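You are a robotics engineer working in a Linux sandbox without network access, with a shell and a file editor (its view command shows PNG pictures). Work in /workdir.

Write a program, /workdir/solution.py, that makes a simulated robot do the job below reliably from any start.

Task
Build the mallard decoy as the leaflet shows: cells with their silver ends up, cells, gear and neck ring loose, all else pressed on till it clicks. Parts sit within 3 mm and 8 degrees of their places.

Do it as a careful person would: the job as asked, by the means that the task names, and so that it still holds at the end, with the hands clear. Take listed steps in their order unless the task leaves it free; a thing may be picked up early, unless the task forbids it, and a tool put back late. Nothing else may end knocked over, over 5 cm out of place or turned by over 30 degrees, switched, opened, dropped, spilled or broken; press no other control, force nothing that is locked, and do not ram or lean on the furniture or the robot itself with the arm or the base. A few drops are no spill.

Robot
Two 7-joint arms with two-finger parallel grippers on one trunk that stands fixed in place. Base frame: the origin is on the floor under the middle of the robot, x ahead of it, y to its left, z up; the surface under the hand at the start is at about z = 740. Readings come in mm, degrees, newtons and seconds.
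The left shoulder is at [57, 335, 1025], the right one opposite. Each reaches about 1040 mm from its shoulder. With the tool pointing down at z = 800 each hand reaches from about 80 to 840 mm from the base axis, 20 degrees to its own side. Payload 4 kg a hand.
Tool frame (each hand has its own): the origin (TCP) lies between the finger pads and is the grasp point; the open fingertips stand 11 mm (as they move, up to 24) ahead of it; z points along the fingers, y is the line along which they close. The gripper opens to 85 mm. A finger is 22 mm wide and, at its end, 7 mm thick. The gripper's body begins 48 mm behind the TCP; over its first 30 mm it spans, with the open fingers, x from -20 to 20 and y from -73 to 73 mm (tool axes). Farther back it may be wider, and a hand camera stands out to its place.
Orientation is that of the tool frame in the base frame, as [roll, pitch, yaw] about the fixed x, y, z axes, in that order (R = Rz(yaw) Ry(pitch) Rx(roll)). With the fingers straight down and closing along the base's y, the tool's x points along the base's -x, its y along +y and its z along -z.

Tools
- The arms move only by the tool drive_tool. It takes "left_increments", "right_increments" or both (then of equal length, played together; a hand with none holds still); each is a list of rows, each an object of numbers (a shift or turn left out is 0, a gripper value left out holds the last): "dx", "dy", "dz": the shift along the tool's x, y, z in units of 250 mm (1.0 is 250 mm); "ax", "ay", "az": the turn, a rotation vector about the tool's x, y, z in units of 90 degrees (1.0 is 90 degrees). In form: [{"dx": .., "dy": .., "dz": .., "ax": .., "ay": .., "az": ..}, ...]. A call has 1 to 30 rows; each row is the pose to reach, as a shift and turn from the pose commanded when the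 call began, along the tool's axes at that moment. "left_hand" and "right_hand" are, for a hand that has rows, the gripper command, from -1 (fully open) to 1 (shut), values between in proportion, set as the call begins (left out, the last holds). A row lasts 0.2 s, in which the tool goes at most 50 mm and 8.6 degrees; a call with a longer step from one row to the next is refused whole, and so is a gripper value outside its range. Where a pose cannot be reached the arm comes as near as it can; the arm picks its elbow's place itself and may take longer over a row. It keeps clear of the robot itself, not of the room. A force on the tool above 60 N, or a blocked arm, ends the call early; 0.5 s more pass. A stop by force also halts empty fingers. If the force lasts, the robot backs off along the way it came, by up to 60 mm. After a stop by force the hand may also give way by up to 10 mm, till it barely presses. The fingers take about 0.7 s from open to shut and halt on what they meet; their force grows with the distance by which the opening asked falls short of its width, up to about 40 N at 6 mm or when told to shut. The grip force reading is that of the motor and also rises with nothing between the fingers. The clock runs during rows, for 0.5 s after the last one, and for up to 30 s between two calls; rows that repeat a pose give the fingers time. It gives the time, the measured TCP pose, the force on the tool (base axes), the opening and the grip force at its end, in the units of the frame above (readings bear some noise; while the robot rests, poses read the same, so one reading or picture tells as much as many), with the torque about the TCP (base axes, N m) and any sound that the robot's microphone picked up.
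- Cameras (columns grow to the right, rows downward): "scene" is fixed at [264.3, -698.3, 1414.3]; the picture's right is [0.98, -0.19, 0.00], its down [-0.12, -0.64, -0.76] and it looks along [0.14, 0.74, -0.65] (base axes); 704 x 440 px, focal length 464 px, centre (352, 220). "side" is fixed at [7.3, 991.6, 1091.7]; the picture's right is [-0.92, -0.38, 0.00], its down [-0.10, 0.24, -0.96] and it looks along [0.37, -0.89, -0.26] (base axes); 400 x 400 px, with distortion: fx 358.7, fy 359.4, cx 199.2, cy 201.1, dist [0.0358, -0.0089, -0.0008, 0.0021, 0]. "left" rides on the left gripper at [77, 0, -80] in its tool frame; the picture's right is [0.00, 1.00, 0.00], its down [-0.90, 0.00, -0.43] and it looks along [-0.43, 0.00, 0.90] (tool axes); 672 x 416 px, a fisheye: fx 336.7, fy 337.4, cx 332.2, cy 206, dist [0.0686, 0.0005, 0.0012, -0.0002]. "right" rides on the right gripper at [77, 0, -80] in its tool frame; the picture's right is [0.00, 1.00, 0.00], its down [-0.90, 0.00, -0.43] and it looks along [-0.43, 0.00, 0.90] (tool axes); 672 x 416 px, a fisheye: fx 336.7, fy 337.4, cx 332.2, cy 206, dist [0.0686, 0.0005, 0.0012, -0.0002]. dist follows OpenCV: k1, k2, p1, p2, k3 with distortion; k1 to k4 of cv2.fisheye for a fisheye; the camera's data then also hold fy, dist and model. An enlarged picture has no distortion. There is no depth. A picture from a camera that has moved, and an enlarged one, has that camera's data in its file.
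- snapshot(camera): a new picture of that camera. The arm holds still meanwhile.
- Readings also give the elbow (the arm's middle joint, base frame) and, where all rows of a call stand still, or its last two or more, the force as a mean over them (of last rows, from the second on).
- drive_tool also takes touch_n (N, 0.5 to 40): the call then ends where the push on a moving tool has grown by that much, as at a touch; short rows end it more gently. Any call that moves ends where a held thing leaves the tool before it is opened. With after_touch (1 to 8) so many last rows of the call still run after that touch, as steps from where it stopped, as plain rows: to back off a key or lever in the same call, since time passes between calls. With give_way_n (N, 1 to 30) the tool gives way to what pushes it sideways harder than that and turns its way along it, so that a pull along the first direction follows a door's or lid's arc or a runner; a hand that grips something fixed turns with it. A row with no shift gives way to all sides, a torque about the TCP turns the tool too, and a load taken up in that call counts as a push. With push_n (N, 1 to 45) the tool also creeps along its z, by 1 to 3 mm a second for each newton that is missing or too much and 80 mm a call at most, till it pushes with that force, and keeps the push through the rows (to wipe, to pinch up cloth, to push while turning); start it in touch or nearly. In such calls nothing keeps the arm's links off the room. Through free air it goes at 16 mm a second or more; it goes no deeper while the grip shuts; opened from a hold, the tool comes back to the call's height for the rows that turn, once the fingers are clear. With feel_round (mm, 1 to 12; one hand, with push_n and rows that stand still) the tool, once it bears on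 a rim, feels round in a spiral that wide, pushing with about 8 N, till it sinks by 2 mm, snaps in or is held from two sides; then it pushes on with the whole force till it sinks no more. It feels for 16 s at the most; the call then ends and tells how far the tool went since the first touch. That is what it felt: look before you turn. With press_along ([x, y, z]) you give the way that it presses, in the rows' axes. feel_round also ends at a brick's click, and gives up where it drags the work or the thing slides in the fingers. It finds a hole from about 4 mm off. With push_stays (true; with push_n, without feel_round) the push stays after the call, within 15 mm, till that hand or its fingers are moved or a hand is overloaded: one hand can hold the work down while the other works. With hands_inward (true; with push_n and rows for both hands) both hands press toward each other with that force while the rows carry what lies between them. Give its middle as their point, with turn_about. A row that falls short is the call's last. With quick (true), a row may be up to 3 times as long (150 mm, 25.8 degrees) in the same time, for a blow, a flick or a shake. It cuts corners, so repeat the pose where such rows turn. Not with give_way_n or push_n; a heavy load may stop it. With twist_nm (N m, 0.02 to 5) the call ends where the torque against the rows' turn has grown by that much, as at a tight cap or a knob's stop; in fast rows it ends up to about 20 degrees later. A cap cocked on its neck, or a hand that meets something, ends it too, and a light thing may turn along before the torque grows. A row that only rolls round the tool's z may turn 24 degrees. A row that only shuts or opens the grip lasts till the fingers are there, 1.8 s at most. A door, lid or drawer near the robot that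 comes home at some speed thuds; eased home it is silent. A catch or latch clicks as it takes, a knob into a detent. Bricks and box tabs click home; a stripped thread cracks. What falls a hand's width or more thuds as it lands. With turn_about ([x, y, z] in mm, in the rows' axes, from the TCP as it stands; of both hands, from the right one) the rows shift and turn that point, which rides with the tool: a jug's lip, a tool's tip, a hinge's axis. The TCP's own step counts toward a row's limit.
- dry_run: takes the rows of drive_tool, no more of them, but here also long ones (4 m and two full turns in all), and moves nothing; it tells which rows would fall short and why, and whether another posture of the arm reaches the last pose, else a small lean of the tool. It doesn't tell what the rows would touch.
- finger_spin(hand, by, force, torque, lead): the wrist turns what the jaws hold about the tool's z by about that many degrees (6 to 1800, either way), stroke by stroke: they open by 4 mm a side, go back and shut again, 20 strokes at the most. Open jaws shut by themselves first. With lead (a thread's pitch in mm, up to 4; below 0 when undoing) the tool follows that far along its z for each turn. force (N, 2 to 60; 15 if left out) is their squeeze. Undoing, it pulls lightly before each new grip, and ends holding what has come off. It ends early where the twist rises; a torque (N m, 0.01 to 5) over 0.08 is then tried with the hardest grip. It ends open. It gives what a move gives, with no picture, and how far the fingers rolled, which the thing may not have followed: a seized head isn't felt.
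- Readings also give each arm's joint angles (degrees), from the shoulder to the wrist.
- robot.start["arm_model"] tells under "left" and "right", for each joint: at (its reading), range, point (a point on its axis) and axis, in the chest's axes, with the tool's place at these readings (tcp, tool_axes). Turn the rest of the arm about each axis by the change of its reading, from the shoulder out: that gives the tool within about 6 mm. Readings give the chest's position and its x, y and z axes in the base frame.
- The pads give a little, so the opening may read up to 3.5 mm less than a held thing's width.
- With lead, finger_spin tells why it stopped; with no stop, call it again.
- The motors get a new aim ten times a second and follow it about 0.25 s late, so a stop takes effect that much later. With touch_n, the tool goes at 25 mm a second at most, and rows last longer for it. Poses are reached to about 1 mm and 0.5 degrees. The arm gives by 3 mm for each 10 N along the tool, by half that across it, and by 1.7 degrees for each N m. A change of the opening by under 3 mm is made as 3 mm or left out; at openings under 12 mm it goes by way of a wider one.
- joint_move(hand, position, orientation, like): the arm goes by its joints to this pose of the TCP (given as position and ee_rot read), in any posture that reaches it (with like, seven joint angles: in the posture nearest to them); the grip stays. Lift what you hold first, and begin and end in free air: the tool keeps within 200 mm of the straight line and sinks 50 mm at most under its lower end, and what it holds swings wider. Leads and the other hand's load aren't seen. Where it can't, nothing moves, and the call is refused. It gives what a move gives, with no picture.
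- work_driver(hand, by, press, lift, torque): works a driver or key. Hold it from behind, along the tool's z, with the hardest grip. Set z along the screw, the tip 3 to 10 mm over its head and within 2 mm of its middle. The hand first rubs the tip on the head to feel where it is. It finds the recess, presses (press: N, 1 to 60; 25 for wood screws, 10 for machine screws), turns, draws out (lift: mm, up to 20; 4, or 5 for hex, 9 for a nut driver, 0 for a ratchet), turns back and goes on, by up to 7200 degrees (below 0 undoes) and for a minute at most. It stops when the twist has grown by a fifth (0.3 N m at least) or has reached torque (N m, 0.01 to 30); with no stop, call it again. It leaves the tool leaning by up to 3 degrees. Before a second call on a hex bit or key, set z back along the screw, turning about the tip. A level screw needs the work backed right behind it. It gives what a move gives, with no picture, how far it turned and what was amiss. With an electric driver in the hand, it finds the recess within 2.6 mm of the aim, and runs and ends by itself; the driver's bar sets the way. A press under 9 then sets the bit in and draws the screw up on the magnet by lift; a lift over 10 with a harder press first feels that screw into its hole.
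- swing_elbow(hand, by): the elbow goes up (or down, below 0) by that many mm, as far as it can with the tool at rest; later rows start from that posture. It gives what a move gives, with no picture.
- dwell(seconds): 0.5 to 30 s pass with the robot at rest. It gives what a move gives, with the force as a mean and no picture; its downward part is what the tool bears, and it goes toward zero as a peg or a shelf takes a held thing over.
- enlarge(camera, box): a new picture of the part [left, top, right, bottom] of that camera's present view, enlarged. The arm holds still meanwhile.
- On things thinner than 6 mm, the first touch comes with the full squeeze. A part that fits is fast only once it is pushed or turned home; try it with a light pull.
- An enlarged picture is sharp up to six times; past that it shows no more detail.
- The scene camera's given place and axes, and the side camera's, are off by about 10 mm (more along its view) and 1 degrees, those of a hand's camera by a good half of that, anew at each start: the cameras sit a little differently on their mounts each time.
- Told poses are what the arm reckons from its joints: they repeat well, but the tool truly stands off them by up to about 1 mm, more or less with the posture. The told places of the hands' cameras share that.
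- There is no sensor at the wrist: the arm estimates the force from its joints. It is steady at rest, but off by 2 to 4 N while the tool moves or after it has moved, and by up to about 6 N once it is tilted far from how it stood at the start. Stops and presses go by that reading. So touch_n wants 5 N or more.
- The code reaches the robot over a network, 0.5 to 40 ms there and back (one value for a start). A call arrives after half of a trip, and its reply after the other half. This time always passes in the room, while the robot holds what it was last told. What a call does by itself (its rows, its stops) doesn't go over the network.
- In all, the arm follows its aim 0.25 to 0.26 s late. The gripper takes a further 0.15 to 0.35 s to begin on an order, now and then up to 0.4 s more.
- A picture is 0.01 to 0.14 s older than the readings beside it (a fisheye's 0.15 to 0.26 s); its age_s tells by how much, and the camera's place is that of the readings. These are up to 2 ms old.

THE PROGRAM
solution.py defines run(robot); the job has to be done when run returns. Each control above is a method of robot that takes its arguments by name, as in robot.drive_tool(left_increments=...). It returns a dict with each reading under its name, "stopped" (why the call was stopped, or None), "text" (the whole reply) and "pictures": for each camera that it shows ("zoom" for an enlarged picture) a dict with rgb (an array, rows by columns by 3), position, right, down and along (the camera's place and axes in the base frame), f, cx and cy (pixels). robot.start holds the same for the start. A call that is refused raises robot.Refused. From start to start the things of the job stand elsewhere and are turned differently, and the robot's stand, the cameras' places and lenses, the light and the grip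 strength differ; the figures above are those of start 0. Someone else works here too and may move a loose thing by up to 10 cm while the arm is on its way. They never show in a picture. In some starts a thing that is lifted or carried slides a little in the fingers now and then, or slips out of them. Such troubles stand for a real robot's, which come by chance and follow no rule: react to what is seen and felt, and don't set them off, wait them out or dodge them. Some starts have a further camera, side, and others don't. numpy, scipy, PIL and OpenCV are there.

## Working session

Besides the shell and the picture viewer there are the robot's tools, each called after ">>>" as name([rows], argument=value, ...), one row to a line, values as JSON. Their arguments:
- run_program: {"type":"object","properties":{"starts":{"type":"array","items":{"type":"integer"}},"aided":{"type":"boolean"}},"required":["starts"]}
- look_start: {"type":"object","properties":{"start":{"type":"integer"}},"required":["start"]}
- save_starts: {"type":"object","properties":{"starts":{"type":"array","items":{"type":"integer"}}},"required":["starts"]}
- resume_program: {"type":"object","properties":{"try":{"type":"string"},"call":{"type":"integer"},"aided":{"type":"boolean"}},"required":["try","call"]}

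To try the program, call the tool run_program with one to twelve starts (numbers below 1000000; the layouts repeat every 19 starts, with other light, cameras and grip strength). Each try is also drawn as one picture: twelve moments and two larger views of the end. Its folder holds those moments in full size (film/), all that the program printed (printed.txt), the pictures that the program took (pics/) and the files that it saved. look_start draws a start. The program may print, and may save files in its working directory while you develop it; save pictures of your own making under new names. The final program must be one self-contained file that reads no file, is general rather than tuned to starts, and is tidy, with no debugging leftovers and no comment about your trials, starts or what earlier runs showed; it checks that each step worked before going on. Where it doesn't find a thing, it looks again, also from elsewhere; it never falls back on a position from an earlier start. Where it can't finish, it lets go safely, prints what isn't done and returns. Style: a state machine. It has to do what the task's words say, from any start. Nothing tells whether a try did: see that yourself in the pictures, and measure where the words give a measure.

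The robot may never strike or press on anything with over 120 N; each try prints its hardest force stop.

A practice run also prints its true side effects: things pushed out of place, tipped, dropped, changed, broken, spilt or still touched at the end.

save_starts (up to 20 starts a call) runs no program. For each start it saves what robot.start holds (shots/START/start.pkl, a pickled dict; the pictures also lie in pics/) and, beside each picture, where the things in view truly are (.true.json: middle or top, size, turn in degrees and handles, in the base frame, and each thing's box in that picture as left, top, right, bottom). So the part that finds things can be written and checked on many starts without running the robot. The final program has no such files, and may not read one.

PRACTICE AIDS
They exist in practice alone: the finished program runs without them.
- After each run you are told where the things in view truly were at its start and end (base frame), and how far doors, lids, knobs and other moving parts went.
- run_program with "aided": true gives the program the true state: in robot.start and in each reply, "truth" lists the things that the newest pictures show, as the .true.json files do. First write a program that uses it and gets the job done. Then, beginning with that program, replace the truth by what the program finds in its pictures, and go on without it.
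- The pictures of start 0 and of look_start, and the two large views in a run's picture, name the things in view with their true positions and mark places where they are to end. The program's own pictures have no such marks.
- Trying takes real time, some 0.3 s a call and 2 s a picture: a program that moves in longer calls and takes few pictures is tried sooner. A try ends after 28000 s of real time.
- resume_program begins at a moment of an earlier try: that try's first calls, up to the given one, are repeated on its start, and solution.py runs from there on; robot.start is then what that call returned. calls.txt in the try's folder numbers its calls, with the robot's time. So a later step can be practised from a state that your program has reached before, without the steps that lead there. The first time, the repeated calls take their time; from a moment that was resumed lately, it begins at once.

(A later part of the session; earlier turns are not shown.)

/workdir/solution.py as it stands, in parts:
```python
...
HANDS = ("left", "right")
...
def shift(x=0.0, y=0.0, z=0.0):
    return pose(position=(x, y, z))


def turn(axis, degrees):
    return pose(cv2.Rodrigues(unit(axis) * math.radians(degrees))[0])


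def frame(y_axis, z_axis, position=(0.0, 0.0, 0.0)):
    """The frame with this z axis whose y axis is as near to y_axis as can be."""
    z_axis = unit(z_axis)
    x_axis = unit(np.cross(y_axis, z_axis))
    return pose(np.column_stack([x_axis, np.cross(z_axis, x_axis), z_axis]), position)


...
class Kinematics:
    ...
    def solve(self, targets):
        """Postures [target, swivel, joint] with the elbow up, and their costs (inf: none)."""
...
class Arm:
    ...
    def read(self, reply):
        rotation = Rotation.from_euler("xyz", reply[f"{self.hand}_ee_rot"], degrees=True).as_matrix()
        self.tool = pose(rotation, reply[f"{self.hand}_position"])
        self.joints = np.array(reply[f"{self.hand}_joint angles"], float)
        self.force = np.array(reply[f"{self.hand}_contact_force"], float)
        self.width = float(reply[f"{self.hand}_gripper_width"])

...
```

>>> run_program(starts=[104,105,106,107,108,109,110,111,112,113,114,115])

```text
start 104: the program ran to its end; ended at 796 s after 521 calls; force stops 0; side effects: none; picture: runs/029_start104/film.png
truly, at the start (base frame, mm): decoy hull middle [543.0, -123.0, 802.0], turned -152.0 degrees; orange cell middle [477.0, 323.0, 765.0], turned -165.0 degrees; orange cell middle [493.0, 275.0, 765.0], turned -117.0 degrees; orange cell middle [411.0, 213.0, 765.0], turned -94.0 degrees; orange cell middle [337.0, -122.0, 765.0], turned 120.0 degrees; red drive gear middle [399.0, 355.0, 744.0], turned 65.0 degrees; white neck ring middle [337.0, -288.0, 744.0], turned 18.0 degrees; yellow cell lid middle [411.0, 125.0, 746.0], turned 117.0 degrees; wing motor middle [300.0, -43.0, 753.0], turned -30.0 degrees; blue receiver middle [424.0, 282.0, 748.0], turned -62.0 degrees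; decoy back middle [603.0, 141.0, 776.0], turned 161.0 degrees; green drake head middle [316.0, -199.0, 757.0], turned 1.0 degrees; decoy tail middle [667.0, -315.0, 755.0], turned -155.0 degrees; left decoy wing middle [527.0, -354.0, 750.0], turned -60.0 degrees; right decoy wing middle [339.0, -442.0, 750.0], turned -55.0 degrees; drilled block middle [335.0, 190.0, 751.0], turned -90.0 degrees
truly, at the end (base frame, mm): decoy hull middle [544.0, -123.0, 802.0], turned -152.0 degrees; orange cell middle [577.0, -87.0, 826.0], turned 170.0 degrees; orange cell middle [593.0, -115.0, 826.0], turned -172.0 degrees; orange cell middle [570.0, -126.0, 826.0], turned 130.0 degrees; orange cell middle [555.0, -99.0, 826.0], turned -176.0 degrees; red drive gear middle [531.0, -130.0, 844.0], turned -25.0 degrees; white neck ring middle [448.0, -174.0, 845.0], turned -112.0 degrees; yellow cell lid middle [574.0, -107.0, 849.0], turned 28.0 degrees; wing motor middle [531.0, -130.0, 826.0], turned -48.0 degrees; blue receiver middle [501.0, -145.0, 821.0], turned -152.0 degrees; decoy back middle [552.0, -118.0, 862.0], turned 28.0 degrees; green drake head middle [431.0, -183.0, 882.0], turned -152.0 degrees; decoy tail middle [670.0, -55.0, 840.0], turned -152.0 degrees; left decoy wing middle [618.0, -242.0, 832.0], turned -152.0 degrees; right decoy wing middle [485.0, 4.0, 832.0], turned -152.0 degrees

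start 105: the program ran to its end; ended at 915 s after 593 calls; force stops 0; side effects: none; picture: runs/029_start105/film.png
truly, at the start (base frame, mm): decoy hull middle [490.0, -133.0, 802.0], turned 177.0 degrees; orange cell middle [392.0, 198.0, 765.0], turned -62.0 degrees; orange cell middle [356.0, 243.0, 765.0], turned 127.0 degrees; orange cell middle [534.0, 56.0, 765.0], turned -119.0 degrees; orange cell middle [297.0, 381.0, 765.0], turned 21.0 degrees; red drive gear middle [516.0, 144.0, 744.0], turned -51.0 degrees; white neck ring middle [362.0, -527.0, 744.0], turned 141.0 degrees; yellow cell lid middle [361.0, 425.0, 746.0], turned 110.0 degrees; wing motor middle [363.0, 49.0, 753.0], turned -117.0 degrees; blue receiver middle [352.0, 149.0, 748.0], turned -125.0 degrees; decoy back middle [592.0, 303.0, 776.0], turned -177.0 degrees; green drake head middle [229.0, -438.0, 757.0], turned 35.0 degrees; decoy tail middle [314.0, -293.0, 755.0], turned -81.0 degrees; left decoy wing middle [436.0, -374.0, 750.0], turned -170.0 degrees; right decoy wing middle [551.0, -369.0, 750.0], turned -4.0 degrees; brown paint tin middle [780.0, -560.0, 770.0], turned -125.0 degrees
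truly, at the end (base frame, mm): decoy hull middle [490.0, -133.0, 802.0], turned 177.0 degrees; orange cell middle [510.0, -150.0, 826.0], turned 168.0 degrees; orange cell middle [512.0, -118.0, 826.0], turned -10.0 degrees; orange cell middle [538.0, -120.0, 826.0], turned -18.0 degrees; orange cell middle [536.0, -152.0, 826.0], turned 86.0 degrees; red drive gear middle [476.0, -132.0, 844.0], turned -98.0 degrees; white neck ring middle [381.0, -127.0, 845.0], turned -33.0 degrees; yellow cell lid middle [524.0, -135.0, 849.0], turned 177.0 degrees; wing motor middle [475.0, -132.0, 826.0], turned -138.0 degrees; blue receiver middle [442.0, -130.0, 821.0], turned 178.0 degrees; decoy back middle [499.0, -134.0, 862.0], turned -3.0 degrees; green drake head middle [363.0, -126.0, 882.0], turned 177.0 degrees; decoy tail middle [633.0, -141.0, 840.0], turned 177.0 degrees; left decoy wing middle [490.0, -273.0, 832.0], turned 176.0 degrees; right decoy wing middle [507.0, 6.0, 832.0], turned 176.0 degrees; drilled block middle [285.0, 240.0, 751.0], turned -90.0 degrees

start 106: the program ran to its end; ended at 782 s after 513 calls; force stops 0; side effects: none; picture: runs/029_start106/film.png
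truly, at the start (base frame, mm): decoy hull middle [564.0, 41.0, 802.0], turned -89.0 degrees; orange cell middle [386.0, 80.0, 765.0], turned 83.0 degrees; orange cell middle [427.0, 562.0, 765.0], turned 25.0 degrees; orange cell middle [438.0, 333.0, 765.0], turned 4.0 degrees; orange cell middle [367.0, 503.0, 765.0], turned 175.0 degrees; red drive gear middle [563.0, 274.0, 744.0], turned 148.0 degrees; white neck ring middle [630.0, -185.0, 744.0], turned -147.0 degrees; yellow cell lid middle [570.0, 597.0, 746.0], turned 93.0 degrees; wing motor middle [419.0, 252.0, 753.0], turned 45.0 degrees; blue receiver middle [423.0, 187.0, 748.0], turned -112.0 degrees; decoy back middle [634.0, 415.0, 776.0], turned 19.0 degrees; green drake head middle [384.0, -215.0, 757.0], turned 171.0 degrees; decoy tail middle [378.0, -374.0, 755.0], turned -130.0 degrees; left decoy wing middle [369.0, -53.0, 750.0], turned 51.0 degrees; right decoy wing middle [716.0, 85.0, 750.0], turned -9.0 degrees; drilled block middle [385.0, 390.0, 751.0], turned -90.0 degrees
truly, at the end (base frame, mm): decoy hull middle [564.0, 40.0, 802.0], turned -89.0 degrees; orange cell middle [548.0, 88.0, 826.0], turned 176.0 degrees; orange cell middle [548.0, 62.0, 826.0], turned 127.0 degrees; orange cell middle [579.0, 88.0, 826.0], turned 35.0 degrees; orange cell middle [580.0, 62.0, 826.0], turned -145.0 degrees; red drive gear middle [564.0, 26.0, 844.0], turned 134.0 degrees; white neck ring middle [565.0, -69.0, 845.0], turned -176.0 degrees; yellow cell lid middle [563.0, 75.0, 849.0], turned 91.0 degrees; wing motor middle [564.0, 26.0, 826.0], turned 167.0 degrees; blue receiver middle [565.0, -7.0, 821.0], turned -89.0 degrees; decoy back middle [564.0, 50.0, 862.0], turned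 91.0 degrees; green drake head middle [566.0, -87.0, 882.0], turned -89.0 degrees; decoy tail middle [562.0, 184.0, 840.0], turned -89.0 degrees; left decoy wing middle [704.0, 50.0, 832.0], turned -90.0 degrees; right decoy wing middle [424.0, 47.0, 832.0], turned -89.0 degrees; drilled block middle [385.0, 390.0, 751.0], turned -90.0 degrees

start 107: the program ran to its end; ended at 381 s after 281 calls; force stops 1, the hardest at 63 N; side effects: none; picture: runs/029_start107/film.png
truly, at the start (base frame, mm): decoy hull middle [387.0, 103.0, 802.0], turned 105.0 degrees; orange cell middle [210.0, 284.0, 765.0], turned -69.0 degrees; orange cell middle [566.0, 191.0, 765.0], turned 6.0 degrees; orange cell middle [577.0, 277.0, 765.0], turned -15.0 degrees; orange cell middle [485.0, 359.0, 765.0], turned -4.0 degrees; red drive gear middle [482.0, 599.0, 744.0], turned 75.0 degrees; white neck ring middle [313.0, -98.0, 744.0], turned -154.0 degrees; yellow cell lid middle [264.0, 586.0, 746.0], turned -16.0 degrees; wing motor middle [235.0, 132.0, 753.0], turned 92.0 degrees; blue receiver middle [666.0, 296.0, 748.0], turned 89.0 degrees; decoy back middle [669.0, 480.0, 776.0], turned 128.0 degrees; green drake head middle [251.0, -202.0, 757.0], turned -168.0 degrees; decoy tail middle [424.0, -234.0, 755.0], turned 172.0 degrees; left decoy wing middle [316.0, -316.0, 750.0], turned -93.0 degrees; right decoy wing middle [530.0, -162.0, 750.0], turned -166.0 degrees; leaflet middle [726.0, 37.0, 873.0], turned -85.0 degrees
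truly, at the end (base frame, mm): decoy hull middle [387.0, 103.0, 802.0], turned 105.0 degrees; orange cell middle [209.0, 293.0, 747.0], turned -68.0 degrees; orange cell middle [416.0, 62.0, 826.0], turned 134.0 degrees; orange cell middle [577.0, 277.0, 765.0], turned -15.0 degrees; orange cell middle [485.0, 359.0, 765.0], turned -4.0 degrees; red drive gear middle [482.0, 599.0, 744.0], turned 75.0 degrees; white neck ring middle [313.0, -98.0, 744.0], turned -154.0 degrees; yellow cell lid middle [264.0, 586.0, 746.0], turned -16.0 degrees; wing motor middle [235.0, 132.0, 753.0], turned 92.0 degrees; blue receiver middle [666.0, 296.0, 748.0], turned 89.0 degrees; decoy back middle [669.0, 480.0, 776.0], turned 128.0 degrees; green drake head middle [251.0, -202.0, 757.0], turned -168.0 degrees; decoy tail middle [424.0, -234.0, 755.0], turned 172.0 degrees; left decoy wing middle [316.0, -316.0, 750.0], turned -93.0 degrees; right decoy wing middle [530.0, -162.0, 750.0], turned -166.0 degrees; drilled block middle [285.0, 390.0, 751.0], turned -90.0 degrees
Not done: cell, cell, cell, cell lid, motor, receiver, gear, back, neck ring, tail, head, left wing, right wing

start 108: the program ran to its end; ended at 795 s after 522 calls; force stops 0; side effects: none; picture: runs/029_start108/film.png
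truly, at the start (base frame, mm): decoy hull middle [632.0, 72.0, 802.0], turned 91.0 degrees; orange cell middle [507.0, 202.0, 765.0], turned -54.0 degrees; orange cell middle [504.0, -9.0, 765.0], turned -148.0 degrees; orange cell middle [668.0, 512.0, 765.0], turned -66.0 degrees; orange cell middle [539.0, 335.0, 765.0], turned -39.0 degrees; red drive gear middle [551.0, 267.0, 744.0], turned -129.0 degrees; white neck ring middle [527.0, -466.0, 744.0], turned -124.0 degrees; yellow cell lid middle [569.0, 455.0, 746.0], turned -62.0 degrees; wing motor middle [449.0, 108.0, 753.0], turned -167.0 degrees; blue receiver middle [379.0, 477.0, 748.0], turned 167.0 degrees; decoy back middle [802.0, 331.0, 776.0], turned 158.0 degrees; green drake head middle [498.0, -179.0, 757.0], turned -13.0 degrees; decoy tail middle [438.0, -376.0, 755.0], turned 109.0 degrees; left decoy wing middle [674.0, -236.0, 750.0], turned 86.0 degrees; right decoy wing middle [663.0, -394.0, 750.0], turned 101.0 degrees; drilled block middle [435.0, 290.0, 751.0], turned -90.0 degrees
truly, at the end (base frame, mm): decoy hull middle [478.0, -2.0, 802.0], turned 92.0 degrees; orange cell middle [495.0, -22.0, 826.0], turned 107.0 degrees; orange cell middle [463.0, -23.0, 826.0], turned -34.0 degrees; orange cell middle [496.0, -49.0, 826.0], turned 110.0 degrees; orange cell middle [464.0, -50.0, 826.0], turned -32.0 degrees; red drive gear middle [478.0, 13.0, 844.0], turned -111.0 degrees; white neck ring middle [474.0, 106.0, 845.0], turned -115.0 degrees; yellow cell lid middle [480.0, -36.0, 849.0], turned 92.0 degrees; wing motor middle [478.0, 13.0, 826.0], turned 47.0 degrees; blue receiver middle [477.0, 46.0, 821.0], turned 92.0 degrees; decoy back middle [479.0, -11.0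, 862.0], turned 92.0 degrees; green drake head middle [474.0, 126.0, 882.0], turned 92.0 degrees; decoy tail middle [484.0, -145.0, 840.0], turned 92.0 degrees; left decoy wing middle [339.0, -16.0, 832.0], turned 92.0 degrees; right decoy wing middle [618.0, -5.0, 832.0], turned 92.0 degrees; drilled block middle [435.0, 290.0, 751.0], turned -90.0 degrees

start 109: the program ran to its end; ended at 942 s after 599 calls; force stops 0; side effects: none; picture: runs/029_start109/film.png
truly, at the start (base frame, mm): decoy hull middle [447.0, 117.0, 802.0], turned 174.0 degrees; orange cell middle [549.0, 284.0, 765.0], turned 55.0 degrees; orange cell middle [212.0, 520.0, 765.0], turned 73.0 degrees; orange cell middle [252.0, 191.0, 765.0], turned -76.0 degrees; orange cell middle [563.0, 324.0, 765.0], turned 144.0 degrees; red drive gear middle [222.0, 542.0, 744.0], turned 11.0 degrees; white neck ring middle [323.0, -172.0, 744.0], turned 48.0 degrees; yellow cell lid middle [409.0, 579.0, 746.0], turned -164.0 degrees; wing motor middle [430.0, 310.0, 753.0], turned 142.0 degrees; blue receiver middle [351.0, 323.0, 748.0], turned 157.0 degrees; decoy back middle [576.0, 479.0, 776.0], turned -130.0 degrees; green drake head middle [264.0, -61.0, 757.0], turned -173.0 degrees; decoy tail middle [384.0, -345.0, 755.0], turned -98.0 degrees; left decoy wing middle [419.0, -135.0, 750.0], turned 16.0 degrees; right decoy wing middle [560.0, -250.0, 750.0], turned -165.0 degrees; leaflet middle [744.0, 113.0, 873.0], turned -91.0 degrees
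truly, at the end (base frame, mm): decoy hull middle [447.0, 117.0, 802.0], turned 174.0 degrees; orange cell middle [492.0, 96.0, 826.0], turned 5.0 degrees; orange cell middle [496.0, 128.0, 826.0], turned -148.0 degrees; orange cell middle [470.0, 131.0, 826.0], turned 29.0 degrees; orange cell middle [466.0, 99.0, 826.0], turned -81.0 degrees; red drive gear middle [432.0, 118.0, 844.0], turned 132.0 degrees; white neck ring middle [339.0, 128.0, 845.0], turned -10.0 degrees; yellow cell lid middle [481.0, 113.0, 849.0], turned -6.0 degrees; wing motor middle [432.0, 119.0, 826.0], turned 164.0 degrees; blue receiver middle [400.0, 122.0, 821.0], turned -6.0 degrees; decoy back middle [456.0, 116.0, 862.0], turned 174.0 degrees; green drake head middle [320.0, 131.0, 882.0], turned 174.0 degrees; decoy tail middle [590.0, 101.0, 840.0], turned 174.0 degrees; left decoy wing middle [440.0, -23.0, 832.0], turned 174.0 degrees; right decoy wing middle [471.0, 255.0, 832.0], turned 174.0 degrees; drilled block middle [285.0, 390.0, 751.0], turned -90.0 degrees

start 110: the program ran to its end; ended at 831 s after 530 calls; force stops 1, the hardest at 60 N; side effects: none; picture: runs/029_start110/film.png
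truly, at the start (base frame, mm): decoy hull middle [592.0, -10.0, 802.0], turned -13.0 degrees; orange cell middle [484.0, 418.0, 765.0], turned -131.0 degrees; orange cell middle [400.0, 219.0, 765.0], turned 2.0 degrees; orange cell middle [361.0, 66.0, 765.0], turned -117.0 degrees; orange cell middle [376.0, 540.0, 765.0], turned 101.0 degrees; red drive gear middle [517.0, 151.0, 744.0], turned 66.0 degrees; white neck ring middle [429.0, -400.0, 744.0], turned -64.0 degrees; yellow cell lid middle [447.0, 507.0, 746.0], turned 63.0 degrees; wing motor middle [555.0, 306.0, 753.0], turned 146.0 degrees; blue receiver middle [469.0, 259.0, 748.0], turned 163.0 degrees; decoy back middle [665.0, 414.0, 776.0], turned -177.0 degrees; green drake head middle [381.0, -323.0, 757.0], turned -172.0 degrees; decoy tail middle [564.0, -365.0, 755.0], turned -71.0 degrees; left decoy wing middle [507.0, -209.0, 750.0], turned 95.0 degrees; right decoy wing middle [681.0, -273.0, 750.0], turned -37.0 degrees; drilled block middle [385.0, 340.0, 751.0], turned -90.0 degrees
truly, at the end (base frame, mm): decoy hull middle [592.0, -10.0, 802.0], turned -13.0 degrees; orange cell middle [549.0, 16.0, 826.0], turned -152.0 degrees; orange cell middle [574.0, 10.0, 826.0], turned 100.0 degrees; orange cell middle [542.0, -15.0, 826.0], turned 102.0 degrees; orange cell middle [567.0, -21.0, 826.0], turned 100.0 degrees; red drive gear middle [606.0, -14.0, 844.0], turned -70.0 degrees; white neck ring middle [698.0, -35.0, 846.0], turned -123.0 degrees; yellow cell lid middle [558.0, -3.0, 849.0], turned 167.0 degrees; wing motor middle [606.0, -14.0, 826.0], turned -105.0 degrees; blue receiver middle [638.0, -21.0, 821.0], turned -13.0 degrees; decoy back middle [583.0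, -8.0, 862.0], turned 167.0 degrees; green drake head middle [716.0, -39.0, 882.0], turned -14.0 degrees; decoy tail middle [452.0, 22.0, 840.0], turned -13.0 degrees; left decoy wing middle [615.0, 128.0, 832.0], turned -13.0 degrees; right decoy wing middle [552.0, -145.0, 832.0], turned -13.0 degrees; drilled block middle [385.0, 340.0, 751.0], turned -90.0 degrees

start 111: the program ran to its end; ended at 848 s after 527 calls; force stops 0; side effects: none; picture: runs/029_start111/film.png
truly, at the start (base frame, mm): decoy hull middle [389.0, -155.0, 802.0], turned -23.0 degrees; orange cell middle [304.0, 26.0, 765.0], turned -9.0 degrees; orange cell middle [606.0, 125.0, 765.0], turned 62.0 degrees; orange cell middle [563.0, 45.0, 765.0], turned -1.0 degrees; orange cell middle [411.0, 29.0, 765.0], turned -61.0 degrees; red drive gear middle [416.0, 244.0, 744.0], turned 61.0 degrees; white neck ring middle [413.0, -565.0, 744.0], turned 137.0 degrees; yellow cell lid middle [352.0, 386.0, 746.0], turned -90.0 degrees; wing motor middle [476.0, 43.0, 753.0], turned -20.0 degrees; blue receiver middle [275.0, 404.0, 748.0], turned -139.0 degrees; decoy back middle [571.0, 285.0, 776.0], turned -107.0 degrees; green drake head middle [324.0, -408.0, 757.0], turned -177.0 degrees; decoy tail middle [510.0, -531.0, 755.0], turned 137.0 degrees; left decoy wing middle [453.0, -378.0, 750.0], turned 180.0 degrees; right decoy wing middle [607.0, -94.0, 750.0], turned 173.0 degrees; drilled block middle [285.0, 190.0, 751.0], turned -90.0 degrees
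truly, at the end (base frame, mm): decoy hull middle [389.0, -155.0, 802.0], turned -23.0 degrees; orange cell middle [376.0, -133.0, 826.0], turned -23.0 degrees; orange cell middle [364.0, -162.0, 826.0], turned 43.0 degrees; orange cell middle [351.0, -122.0, 826.0], turned 126.0 degrees; orange cell middle [340.0, -151.0, 826.0], turned 150.0 degrees; red drive gear middle [403.0, -161.0, 844.0], turned -29.0 degrees; white neck ring middle [490.0, -197.0, 845.0], turned 78.0 degrees; yellow cell lid middle [358.0, -142.0, 849.0], turned -23.0 degrees; wing motor middle [403.0, -161.0, 826.0], turned 113.0 degrees; blue receiver middle [433.0, -174.0, 821.0], turned 157.0 degrees; decoy back middle [381.0, -152.0, 862.0], turned 157.0 degrees; green drake head middle [507.0, -205.0, 882.0], turned -23.0 degrees; decoy tail middle [257.0, -100.0, 840.0], turned -23.0 degrees; left decoy wing middle [435.0, -23.0, 832.0], turned -23.0 degrees; right decoy wing middle [327.0, -281.0, 832.0], turned -23.0 degrees

start 112: the program ran to its end; ended at 843 s after 554 calls; force stops 0; side effects: none; picture: runs/029_start112/film.png
truly, at the start (base frame, mm): decoy hull middle [535.0, -37.0, 802.0], turned -117.0 degrees; orange cell middle [573.0, 444.0, 765.0], turned -76.0 degrees; orange cell middle [464.0, 170.0, 765.0], turned -154.0 degrees; orange cell middle [292.0, 25.0, 765.0], turned 80.0 degrees; orange cell middle [339.0, -20.0, 765.0], turned -178.0 degrees; red drive gear middle [274.0, 425.0, 744.0], turned -101.0 degrees; white neck ring middle [275.0, -195.0, 744.0], turned -102.0 degrees; yellow cell lid middle [380.0, 386.0, 746.0], turned 61.0 degrees; wing motor middle [350.0, 104.0, 753.0], turned -164.0 degrees; blue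 receiver middle [393.0, 162.0, 748.0], turned -148.0 degrees; decoy back middle [512.0, 308.0, 776.0], turned 73.0 degrees; green drake head middle [316.0, -423.0, 757.0], turned -73.0 degrees; decoy tail middle [437.0, -432.0, 755.0], turned 155.0 degrees; left decoy wing middle [515.0, -300.0, 750.0], turned -159.0 degrees; right decoy wing middle [696.0, -348.0, 750.0], turned 12.0 degrees; drilled block middle [335.0, 240.0, 751.0], turned -90.0 degrees
truly, at the end (base frame, mm): decoy hull middle [535.0, -37.0, 802.0], turned -117.0 degrees; orange cell middle [531.0, -11.0, 826.0], turned 39.0 degrees; orange cell middle [543.0, 12.0, 826.0], turned 112.0 degrees; orange cell middle [560.0, -26.0, 826.0], turned -29.0 degrees; orange cell middle [572.0, -3.0, 826.0], turned -41.0 degrees; red drive gear middle [529.0, -50.0, 844.0], turned 117.0 degrees; white neck ring middle [486.0, -134.0, 845.0], turned -79.0 degrees; yellow cell lid middle [551.0, -7.0, 849.0], turned -117.0 degrees; wing motor middle [529.0, -51.0, 826.0], turned -106.0 degrees; blue receiver middle [514.0, -80.0, 821.0], turned -117.0 degrees; decoy back middle [540.0, -29.0, 862.0], turned -117.0 degrees; green drake head middle [477.0, -151.0, 882.0], turned -117.0 degrees; decoy tail middle [601.0, 90.0, 840.0], turned -117.0 degrees; left decoy wing middle [664.0, -93.0, 832.0], turned -117.0 degrees; right decoy wing middle [415.0, 34.0, 832.0], turned -117.0 degrees; drilled block middle [335.0, 240.0, 751.0], turned -90.0 degrees

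start 113: the program ran to its end; ended at 894 s after 568 calls; force stops 0; side effects: none; picture: runs/029_start113/film.png
truly, at the start (base frame, mm): decoy hull middle [553.0, 109.0, 802.0], turned 77.0 degrees; orange cell middle [411.0, 497.0, 765.0], turned -163.0 degrees; orange cell middle [646.0, 304.0, 765.0], turned 48.0 degrees; orange cell middle [406.0, 221.0, 765.0], turned 145.0 degrees; orange cell middle [350.0, 508.0, 765.0], turned 46.0 degrees; red drive gear middle [390.0, 166.0, 744.0], turned 2.0 degrees; white neck ring middle [366.0, 94.0, 744.0], turned -168.0 degrees; yellow cell lid middle [556.0, 597.0, 746.0], turned -173.0 degrees; wing motor middle [728.0, 299.0, 753.0], turned -170.0 degrees; blue receiver middle [399.0, 570.0, 748.0], turned -7.0 degrees; decoy back middle [521.0, 368.0, 776.0], turned 170.0 degrees; green drake head middle [400.0, -265.0, 757.0], turned -3.0 degrees; decoy tail middle [365.0, -111.0, 755.0], turned -51.0 degrees; left decoy wing middle [561.0, -140.0, 750.0], turned 171.0 degrees; right decoy wing middle [698.0, -243.0, 750.0], turned -2.0 degrees; drilled block middle [385.0, 390.0, 751.0], turned -90.0 degrees
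truly, at the end (base frame, mm): decoy hull middle [553.0, 109.0, 802.0], turned 77.0 degrees; orange cell middle [564.0, 85.0, 826.0], turned -76.0 degrees; orange cell middle [526.0, 67.0, 826.0], turned -75.0 degrees; orange cell middle [558.0, 60.0, 826.0], turned 22.0 degrees; orange cell middle [532.0, 92.0, 826.0], turned -15.0 degrees; red drive gear middle [556.0, 124.0, 844.0], turned 98.0 degrees; white neck ring middle [577.0, 216.0, 845.0], turned -66.0 degrees; yellow cell lid middle [545.0, 76.0, 849.0], turned 78.0 degrees; wing motor middle [556.0, 124.0, 826.0], turned -176.0 degrees; blue receiver middle [563.0, 156.0, 821.0], turned -103.0 degrees; decoy back middle [551.0, 100.0, 862.0], turned -103.0 degrees; green drake head middle [581.0, 234.0, 883.0], turned 77.0 degrees; decoy tail middle [521.0, -31.0, 840.0], turned 78.0 degrees; left decoy wing middle [415.0, 133.0, 832.0], turned 77.0 degrees; right decoy wing middle [687.0, 70.0, 832.0], turned 77.0 degrees; drilled block middle [385.0, 390.0, 751.0], turned -90.0 degrees

start 114: the program ran to its end; ended at 936 s after 612 calls; force stops 0; side effects: none; picture: runs/029_start114/film.png
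truly, at the start (base frame, mm): decoy hull middle [456.0, 99.0, 802.0], turned -98.0 degrees; orange cell middle [290.0, 281.0, 765.0], turned 25.0 degrees; orange cell middle [426.0, 353.0, 765.0], turned -170.0 degrees; orange cell middle [238.0, 241.0, 765.0], turned 133.0 degrees; orange cell middle [289.0, 226.0, 765.0], turned 78.0 degrees; red drive gear middle [588.0, 341.0, 744.0], turned -112.0 degrees; white neck ring middle [377.0, -227.0, 744.0], turned -9.0 degrees; yellow cell lid middle [382.0, 555.0, 746.0], turned 18.0 degrees; wing motor middle [452.0, 305.0, 753.0], turned 31.0 degrees; blue receiver middle [378.0, 314.0, 748.0], turned -114.0 degrees; decoy back middle [548.0, 487.0, 776.0], turned 121.0 degrees; green drake head middle [373.0, -125.0, 757.0], turned -33.0 degrees; decoy tail middle [287.0, -325.0, 755.0], turned -164.0 degrees; left decoy wing middle [280.0, 42.0, 750.0], turned 17.0 degrees; right decoy wing middle [501.0, -246.0, 750.0], turned -87.0 degrees; drilled block middle [285.0, 390.0, 751.0], turned -90.0 degrees
truly, at the end (base frame, mm): decoy hull middle [456.0, 99.0, 802.0], turned -98.0 degrees; orange cell middle [474.0, 117.0, 826.0], turned 172.0 degrees; orange cell middle [478.0, 144.0, 826.0], turned 154.0 degrees; orange cell middle [443.0, 122.0, 826.0], turned -103.0 degrees; orange cell middle [447.0, 147.0, 826.0], turned 143.0 degrees; red drive gear middle [454.0, 84.0, 844.0], turned 68.0 degrees; white neck ring middle [442.0, -9.0, 845.0], turned 50.0 degrees; yellow cell lid middle [460.0, 133.0, 849.0], turned -98.0 degrees; wing motor middle [454.0, 84.0, 826.0], turned -52.0 degrees; blue receiver middle [449.0, 51.0, 821.0], turned -98.0 degrees; decoy back middle [457.0, 108.0, 862.0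], turned 83.0 degrees; green drake head middle [439.0, -28.0, 882.0], turned -98.0 degrees; decoy tail middle [475.0, 241.0, 840.0], turned -98.0 degrees; left decoy wing middle [595.0, 89.0, 832.0], turned -98.0 degrees; right decoy wing middle [318.0, 126.0, 832.0], turned -98.0 degrees; drilled block middle [285.0, 390.0, 751.0], turned -90.0 degrees

start 115: the program ran to its end; ended at 858 s after 539 calls; force stops 0; side effects: none; picture: runs/029_start115/film.png
truly, at the start (base frame, mm): decoy hull middle [350.0, -63.0, 802.0], turned -42.0 degrees; orange cell middle [455.0, 210.0, 765.0], turned -69.0 degrees; orange cell middle [503.0, 198.0, 765.0], turned 118.0 degrees; orange cell middle [421.0, 196.0, 765.0], turned -28.0 degrees; orange cell middle [353.0, 300.0, 765.0], turned 120.0 degrees; red drive gear middle [605.0, -32.0, 744.0], turned 123.0 degrees; white neck ring middle [430.0, -492.0, 744.0], turned 46.0 degrees; yellow cell lid middle [274.0, 447.0, 746.0], turned 76.0 degrees; wing motor middle [384.0, 375.0, 753.0], turned -123.0 degrees; blue receiver middle [356.0, 159.0, 748.0], turned -161.0 degrees; decoy back middle [499.0, 343.0, 776.0], turned 76.0 degrees; green drake head middle [601.0, -156.0, 757.0], turned 82.0 degrees; decoy tail middle [338.0, -550.0, 755.0], turned 11.0 degrees; left decoy wing middle [415.0, -329.0, 750.0], turned 173.0 degrees; right decoy wing middle [580.0, -390.0, 750.0], turned 22.0 degrees; drilled block middle [285.0, 240.0, 751.0], turned -90.0 degrees
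truly, at the end (base frame, mm): decoy hull middle [350.0, -63.0, 802.0], turned -43.0 degrees; orange cell middle [323.0, -61.0, 826.0], turned 49.0 degrees; orange cell middle [345.0, -37.0, 826.0], turned 54.0 degrees; orange cell middle [325.0, -19.0, 826.0], turned 55.0 degrees; orange cell middle [304.0, -43.0, 826.0], turned 55.0 degrees; red drive gear middle [361.0, -73.0, 844.0], turned 89.0 degrees; white neck ring middle [430.0, -136.0, 845.0], turned 73.0 degrees; yellow cell lid middle [324.0, -40.0, 849.0], turned -43.0 degrees; wing motor middle [360.0, -73.0, 826.0], turned 71.0 degrees; blue receiver middle [385.0, -95.0, 821.0], turned 137.0 degrees; decoy back middle [343.0, -57.0, 862.0], turned 138.0 degrees; green drake head middle [444.0, -150.0, 882.0], turned -42.0 degrees; decoy tail middle [244.0, 34.0, 840.0], turned -43.0 degrees; left decoy wing middle [438.0, 45.0, 832.0], turned -44.0 degrees; right decoy wing middle [249.0, -161.0, 832.0], turned -42.0 degrees; drilled block middle [285.0, 240.0, 751.0], turned -90.0 degrees
```

```bash
cd /workdir && ls runs/029_start107 runs/029_start107/pics | head -60; cat runs/029_start107/printed.txt; cut -c1-260 runs/029_start107/calls.txt | sed -n 55,130p
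```

```text
runs/029_start107:
calls.txt
film
film.png
pics
printed.txt
solution.py

runs/029_start107/pics:
000_left.json
000_left.png
000_right.json
000_right.png
000_scene.json
000_scene.png
000_side.json
000_side.png
007_zoom.json
007_zoom.png
010_zoom.json
010_zoom.png
015_zoom.json
015_zoom.png
019_zoom.json
019_zoom.png
024_zoom.json
024_zoom.png
029_zoom.json
029_zoom.png
034_zoom.json
034_zoom.png
040_zoom.json
040_zoom.png
045_zoom.json
045_zoom.png
050_zoom.json
050_zoom.png
054_zoom.json
054_zoom.png
059_zoom.json
059_zoom.png
063_zoom.json
063_zoom.png
068_zoom.json
068_zoom.png
073_zoom.json
073_zoom.png
077_zoom.json
077_zoom.png
081_zoom.json
081_zoom.png
085_zoom.json
085_zoom.png
092_zoom.json
092_zoom.png
097_zoom.json
097_zoom.png
106_zoom.json
106_zoom.png
112_zoom.json
Not done: cell, cell, cell, cell lid, motor, receiver, gear, back, neck ring, tail, head, left wing, right wing
55 120.3 s enlarge
56 123.3 s drive_tool
57 124.0 s drive_tool
58 125.0 s dwell
59 125.0 s enlarge
60 129.2 s drive_tool
61 129.9 s drive_tool
62 130.9 s dwell
63 130.9 s enlarge
64 141.5 s drive_tool
65 142.5 s dwell
66 142.5 s enlarge
67 144.0 s drive_tool
68 145.5 s drive_tool
69 146.5 s dwell
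70 146.6 s enlarge
71 148.2 s drive_tool
72 149.3 s drive_tool
73 150.6 s drive_tool
74 155.2 s drive_tool
75 156.2 s dwell
76 156.2 s enlarge
77 157.6 s drive_tool
78 159.9 s drive_tool
79 160.9 s dwell
80 161.0 s enlarge
81 162.4 s drive_tool
82 165.9 s drive_tool
83 166.6 s drive_tool
84 167.8 s drive_tool
85 169.0 s drive_tool
86 170.2 s drive_tool
87 171.2 s dwell
88 171.2 s enlarge
89 176.3 s drive_tool
90 181.9 s drive_tool
91 183.0 s drive_tool
92 184.0 s dwell
93 184.0 s enlarge
94 185.9 s drive_tool
95 187.7 s drive_tool
96 190.3 s drive_tool
97 191.4 s drive_tool
98 192.5 s dwell
99 192.5 s enlarge
100 193.6 s drive_tool
101 194.7 s drive_tool
102 197.3 s drive_tool
103 198.4 s drive_tool
104 199.4 s dwell
105 199.4 s enlarge
106 203.3 s drive_tool
107 210.2 s drive_tool
108 210.9 s drive_tool
109 212.0 s drive_tool
110 214.4 s drive_tool
111 215.5 s drive_tool
112 216.6 s dwell
113 216.6 s enlarge
114 218.1 s drive_tool
115 225.1 s drive_tool
116 228.0 s drive_tool
117 229.1 s dwell
118 229.1 s enlarge
119 233.7 s drive_tool
120 234.8 s drive_tool
121 235.8 s dwell
122 235.8 s enlarge
123 236.9 s drive_tool
124 238.0 s drive_tool
125 241.5 s drive_tool
126 242.6 s drive_tool
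127 243.6 s joint_move
128 244.6 s dwell
129 244.6 s enlarge
130 246.1 s drive_tool
```

View /workdir/runs/029_start107/film.png

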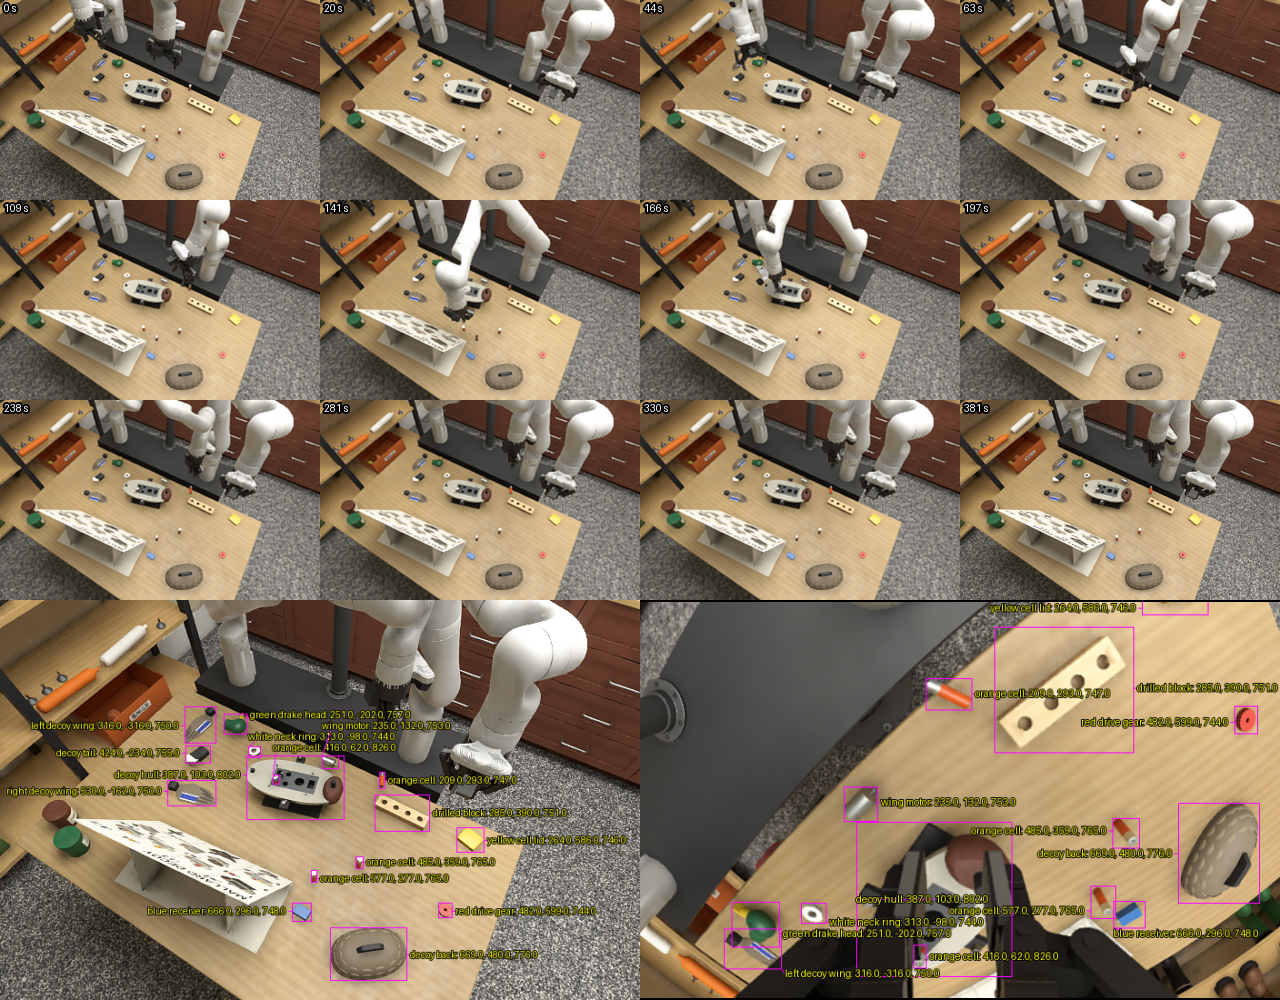

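```bash
cd /workdir && ls runs | grep -E "start(12|31|50|69|88|107)$"; for r in $(ls runs | grep -E "start(31|69|88)$"); do dev/sm.sh $r | sed -n '1p;4p' | cut -c1-300; done; ls runs/029_start107/film; cd runs/029_start107/pics; python - <<'E'
import json,glob,numpy as np
np.set_printoptions(precision=1,suppress=True)
M=np.array([[0,1,0],[-.9,0,-.43],[-.43,0,.9]]).T
for f in sorted(glob.glob('*_zoom.json'))[16:34]:
    d=json.load(open(f)); R=np.column_stack([d['right'],d['down'],d['along']])@M.T; p=np.array(d['position'])-R@[77,0,-80]
    print(f,p,'x',R[:,0],'z',R[:,2])
E
cat /workdir/src/20_kin.py
```

```text
021_start31
024_start69
025_start69
025_start88
029_start107
== 021_start31
cell@40: A(l14/0) G C I h0.5 R K | A(r14/0) G C I h1.2 R K | A(l14/0) G C I^14 h12.5 R K | A(l14/0) G C I^14 h13.6 R K |
== 024_start69
cell@40: A(l14/0) G C <level z62 up1.0> moved(hull,46) | C I h1.9 p1.9 R K | A(r14/0) G C I h26.0 I h1.6 p1.6 R K | A(l14/15) G C I h1.1 p1.1 R K | A(l14/0) G C I^14 h26.5 I^14 h14.2 R K |
== 025_start69
cell@40: A(l14/0) G C I h1.3 p1.3 R K | A(r14/0) G C I h1.3 p1.3 R K | A(l14/0) G !102in row 4 (left hand): the held thing left the tool; the commanded pos C RECOVER@102 | <level z25 up1.0> A(l14/0) G C I^13 h13.1 R K | A(l14/0) G C I^14 h13.5 R K |
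== 025_start88
cell@34: A(l14/0) G C !45in row 3 (left hand): the held thing left the tool; the commanded pos RECOVER@47 | <level z7 up0.0> A(r14/60) | A(r14/45) G C D h0.7 | A(l14/0) G C I h1.5 p2.2 R K | A(r14/0) G C I h1.4 p1.9 R K | A(l14/0) G C I^13 h12.8 R K | A(l14/0) G C I^14 h14.4 R K |
00_0s.png
01_20s.png
02_44s.png
03_63s.png
04_109s.png
05_141s.png
06_166s.png
07_197s.png
08_238s.png
09_281s.png
10_330s.png
11_381s.png
081_zoom.json [588.9 200.2 928.6] x [-0.9 -0.4 -0. ] z [ 0. -0. -1.]
085_zoom.json [564.8 190.7 820.3] x [-0.9 -0.4 -0. ] z [-0.  0. -1.]
092_zoom.json [392.7  74.1 953.6] x [ 0.9 -0.5  0. ] z [ 0. -0. -1.]
097_zoom.json [415.1  60.9 893.2] x [ 0.9 -0.5 -0. ] z [ 0.  0. -1.]
106_zoom.json [432.2  49.7 954.5] x [ 0.9 -0.5 -0. ] z [ 0.  0. -1.]
112_zoom.json [233.  288.3 930.3] x [-1.  -0.3 -0. ] z [ 0. -0. -1.]
121_zoom.json [218.3 289.6 894.5] x [-1.  -0.2 -0. ] z [ 0. -0. -1.]
130_zoom.json [218.3 289.6 894.5] x [-1.  -0.2 -0. ] z [ 0. -0. -1.]
141_zoom.json [198.7 272.5 827.2] x [ 0. -1.  0.] z [-0. -0. -1.]
147_zoom.json [234.1 284.1 930.8] x [-1. -0. -0.] z [ 0.  0. -1.]
152_zoom.json [221.7 284.  923.1] x [-0.9  0.4 -0. ] z [ 0.  0. -1.]
162_zoom.json [ 244.1  273.9 1010.4] x [-0.9  0.4 -0. ] z [ 0. -0. -1.]
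171_zoom.json [ 243.2  272.3 1016.3] x [-0.8  0.6 -0. ] z [ 0. -0. -1.]
179_zoom.json [ 243.2  272.3 1016.3] x [-0.8  0.6 -0. ] z [ 0. -0. -1.]
188_zoom.json [ 243.2  272.3 1016.3] x [-0.8  0.6 -0. ] z [ 0. -0. -1.]
196_zoom.json [ 243.2  272.3 1016.3] x [-0.8  0.6 -0. ] z [ 0. -0. -1.]
205_zoom.json [ 243.2  272.3 1016.3] x [-0.8  0.6 -0. ] z [ 0. -0. -1.]
213_zoom.json [ 243.2  272.3 1016.3] x [-0.8  0.6 -0. ] z [ 0. -0. -1.]
# ----------------------------------------------------------------------------
# Kinematics of one arm (shoulder - elbow - wrist), for many postures at once
# ----------------------------------------------------------------------------


def rotations(axis, radians):
    k = np.cross(np.eye(3), axis)
    radians = np.asarray(radians)[..., None, None]
    return np.eye(3) + np.sin(radians) * k + (1.0 - np.cos(radians)) * (k @ k)


class Kinematics:
    SWIVELS = (0, -22, 22, -45, 45)
    MARGIN = np.array([10.0, 10.0, 10.0, 6.0, 10.0, 7.0, 8.0])

    def __init__(self, model, chest):
        self.limits = np.array(model["range"], float)
        self.axes = unit(model["axis"])
        self.points = apply(chest, model["point"])
        self.axes = self.axes @ chest[:3, :3].T
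        self.tool = chest @ pose(np.array(model["tool_axes"]).T, model["tcp"])
        tools, points, axes = self.forward(-np.array([model["at"]], float))
        u, _, vt = np.linalg.svd(tools[0, :3, :3])
        self.tool, self.points, self.axes = pose(u @ vt, tools[0, :3, 3]), points[0], axes[0]
        self.signs = np.sign([a[2 - i % 2] for i, a in enumerate(self.axes)])
        self.shoulder = np.r_[self.points[0, :2], self.points[1, 2]]
        self.upper = self.points[3, 2] - self.points[1, 2]
        self.lower = self.points[5, 2] - self.points[3, 2]
        self.hand_length = self.tool[2, 3] - self.points[5, 2]
        self.reach = self.upper + self.lower - 14.0

    def forward(self, q):
        """Tool poses, joint points and joint axes for rows of joint angles."""
        rot = np.tile(np.eye(3), (len(q), 1, 1))
        pos = np.zeros((len(q), 3))
        points, axes = [], []
        for i, (point, axis) in enumerate(zip(self.points, self.axes)):
            points.append(rot @ point + pos)
            axes.append(rot @ axis)
            rot = rot @ rotations(axis, np.radians(q[:, i]))
            pos = points[-1] - rot @ point
        tools = np.tile(np.eye(4), (len(q), 1, 1))
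        tools[:, :3, :3] = rot @ self.tool[:3, :3]
        tools[:, :3, 3] = rot @ self.tool[:3, 3] + pos
        return tools, np.stack(points, 1), np.stack(axes, 1)

    def solve(self, targets):
        """Postures [target, swivel, joint] with the elbow up, and their costs (inf: none)."""
        targets = np.asarray(targets).reshape(-1, 4, 4)
        count = len(self.SWIVELS)
        goals = np.repeat(targets, count, 0)
        swivel = np.radians(np.tile(self.SWIVELS, len(targets)))[:, None]
        wrist = goals[:, :3, 3] - self.hand_length * goals[:, :3, 2]
        span = wrist - self.shoulder
        reach = np.linalg.norm(span, axis=1, keepdims=True)
        line = span / reach
        lift = np.arccos(np.clip((self.upper ** 2 + reach ** 2 - self.lower ** 2)
                                 / (2 * self.upper * reach), -1.0, 0.999))
        side = unit(np.cross(Z, line))
        up = np.cross(line, side)
        upper = line * np.cos(lift) + np.sin(lift) * (up * np.cos(swivel) + side * np.sin(swivel))
        lower = unit(span - self.upper * upper)
        lean = np.where((upper[:, :2] * line[:, :2]).sum(1) < 0, -1.0, 1.0)
        a1 = np.arctan2(lean * upper[:, 1], lean * upper[:, 0])
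        a2 = lean * np.arccos(np.clip(upper[:, 2], -1.0, 1.0))
        rot = rotations(Z, a1) @ rotations(Y, a2)
        local = np.einsum("nji,nj->ni", rot, lower)
        a3, a4 = np.arctan2(local[:, 1], local[:, 0]), np.arccos(np.clip(local[:, 2], -1.0, 1.0))
        rot = rot @ rotations(Z, a3) @ rotations(Y, a4)
        hand = rot.transpose(0, 2, 1) @ goals[:, :3, :3] @ self.tool[:3, :3].T
        bend = np.where(hand[:, 0, 2] < -0.5 * np.abs(hand[:, 1, 2]), -1.0, 1.0)
        a5 = np.arctan2(bend * hand[:, 1, 2], bend * hand[:, 0, 2])
        a6 = bend * np.arccos(np.clip(hand[:, 2, 2], -1.0, 1.0))
        a7 = np.arctan2(bend * hand[:, 2, 1], -bend * hand[:, 2, 0])
        q = np.degrees(np.stack([a1, a2, a3, a4, a5, a6, a7], 1)) * self.signs
        slack = (np.minimum(q - self.limits[:, 0], self.limits[:, 1] - q) - self.MARGIN).min(1)
        cost = (np.degrees(swivel[:, 0]) / 35.0) ** 2 + (q[:, 2] / 110.0) ** 2
        cost += np.maximum(0.0, 15.0 - slack) / 10.0 + np.maximum(0.0, 25.0 - np.abs(q[:, 5])) / 8.0
        cost += np.maximum(0.0, reach[:, 0] - self.reach + 30.0) / 30.0
        elbow = self.shoulder + self.upper * upper
        at_trunk = (np.hypot(wrist[:, 0], wrist[:, 1]) < 200.0) | (np.hypot(elbow[:, 0], elbow[:, 1]) < 190.0)
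        cost[(reach[:, 0] > self.reach) | (slack < 0.0) | at_trunk | (wrist[:, 0] < 100.0)] = np.inf
        return q.reshape(-1, count, 7), cost.reshape(-1, count)

    def within_reach(self, tools):
        """The poses, drawn in toward the shoulder where the arm is too short for them."""
        span = tools[..., :3, 3] - self.hand_length * tools[..., :3, 2] - self.shoulder
        room = np.sqrt(np.maximum((self.reach - 2.0) ** 2 - span[..., 2:] ** 2, 0.0))
        excess = np.maximum(np.linalg.norm(span[..., :2], axis=-1, keepdims=True) - room, 0.0)
        tools = tools.copy()
        tools[..., :2, 3] -= excess * unit(span[..., :2])
        return tools
```

```bash
cd /workdir && cp solution.py /tmp/final_029.py && cat > /tmp/probe.py <<'E'


def run(robot):
    print(robot.start['text'][:1500])
    import pickle
    start = dict(robot.start); s0 = pickle.load(open('/workdir/shots/12/start.pkl', 'rb')) if False else None
    def show(r): print('>>', [l for l in r['text'].split('\n') if not l.startswith(('left', 'chest', 'right_t', 'right_g'))])
    def rows(r, way, n):
        R = Rotation.from_euler('xyz', r['right_ee_rot'], degrees=True).as_matrix(); d = R.T @ np.array(way, float) / 250
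        return [dict(dx=d[0] * (i + 1) / n, dy=d[1] * (i + 1) / n, dz=d[2] * (i + 1) / n) for i in range(n)]
    r = robot.dwell(seconds=0.5)
    print(robot.dry_run(right_increments=rows(r, (0, 0, 100), 4))['text'][:700])
    print(robot.dry_run(right_increments=rows(r, (100, 0, 0), 4))['text'][:700])
    r = robot.drive_tool(right_increments=rows(r, (0, 0, 60), 4)); show(r)
    r = robot.drive_tool(right_increments=rows(r, (100, -50, 0), 6)); show(r)
E
cat src/*.py /tmp/probe.py > solution.py; sed -n 130,175p runs/029_start107/calls.txt | tr '\n' ';'; ls shots | head -30; cat > /tmp/c.py <<'E'
import pickle,sys,glob
exec(open('/tmp/final_029.py').read())
np.set_printoptions(precision=1,suppress=True,linewidth=200)
s=pickle.load(open(sorted(glob.glob('/workdir/shots/*/start.pkl'))[0],'rb'))
class R: start=s
arms=[Arm(R,h) for h in HANDS]
print(arms[0].kinematics.shoulder, arms[0].kinematics.limits)
for p in [(210,284),(212,520),(238,241),(233,291),(213,110),(235,132),(252,191),(289,226),(229,-438),(251,-202),(285,390)]:
  for a in arms:
    out=[]
    for lean in (0,15,30,45,60):
        t=np.array([shift(*p,780)@turn(Z,y)@frame(Y,-Z)@turn(Y,lean) for y in range(0,360,15)])
        out.append((sum(a.kinematics.solve(x)[1].min(1) for x in (t,t@shift(z=-60),shift(z=60)@t))/3).min())
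    print(p,a.hand,np.array(out))
E
python /tmp/c.py
```

```text
130 246.1 s drive_tool;131 247.2 s drive_tool;132 250.5 s drive_tool;133 251.6 s drive_tool;134 252.7 s dwell;135 252.7 s enlarge;136 253.7 s drive_tool;137 254.8 s drive_tool;138 258.2 s drive_tool;139 259.3 s drive_tool;140 260.3 s dwell;141 260.3 s enlarge;142 261.4 s drive_tool;143 262.5 s drive_tool;144 265.7 s drive_tool;145 266.8 s drive_tool;146 267.9 s dwell;147 267.9 s enlarge;148 268.9 s drive_tool;149 270.0 s drive_tool;150 273.3 s drive_tool;151 274.4 s drive_tool;152 275.4 s dwell;153 275.4 s enlarge;154 276.4 s drive_tool;155 277.6 s drive_tool;156 280.8 s drive_tool;157 281.9 s drive_tool;158 282.9 s dwell;159 282.9 s enlarge;160 284.0 s drive_tool;161 285.1 s drive_tool;162 288.4 s drive_tool;163 289.5 s drive_tool;164 290.5 s dwell;165 290.5 s enlarge;166 291.6 s drive_tool;167 292.7 s drive_tool;168 296.1 s drive_tool;169 297.2 s drive_tool;170 298.2 s dwell;171 298.2 s enlarge;172 299.2 s drive_tool;173 300.4 s drive_tool;174 303.7 s drive_tool;175 304.8 s drive_tool;0
1
10
11
12
13
14
15
16
17
18
2
3
4
5
6
7
8
9
[  60.   329.7 1024.8] [[-175.  175.]
 [-126.  126.]
 [-175.  175.]
 [   2.  145.]
 [-175.  175.]
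 [-117.  117.]
 [-175.  175.]]
(210, 284) left [inf inf 1.1 0.5 0.7]
(210, 284) right [0.5 0.1 0.  0.  0. ]
(212, 520) left [inf 0.7 0.5 0.5 0.5]
(212, 520) right [inf inf 1.4 0.1 0. ]
(238, 241) left [inf 1.6 0.5 0.5 0.6]
(238, 241) right [0.5 0.  0.  0.  0. ]
(233, 291) left [inf inf 0.8 0.5 0.6]
(233, 291) right [0.4 0.  0.  0.  0. ]
(213, 110) left [inf 0.4 0.5 0.5 0.4]
(213, 110) right [0.5 0.  0.  0.  0. ]
(235, 132) left [inf 0.4 0.5 0.5 0.4]
(235, 132) right [0.5 0.  0.  0.  0. ]
(252, 191) left [inf 0.8 0.5 0.5 0.5]
(252, 191) right [0.5 0.  0.  0.  0. ]
(289, 226) left [inf 0.6 0.5 0.5 0.5]
(289, 226) right [0.3 0.  0.  0.  0. ]
(229, -438) left [inf 1.5 0.  0.  0. ]
(229, -438) right [inf 1.5 0.5 0.5 0.5]
(251, -202) left [0.5 0.  0.  0.  0. ]
(251, -202) right [inf 0.9 0.5 0.5 0.5]
(285, 390) left [inf 0.8 0.5 0.5 0.5]
(285, 390) right [inf 0.1 0.  0.  0. ]
```

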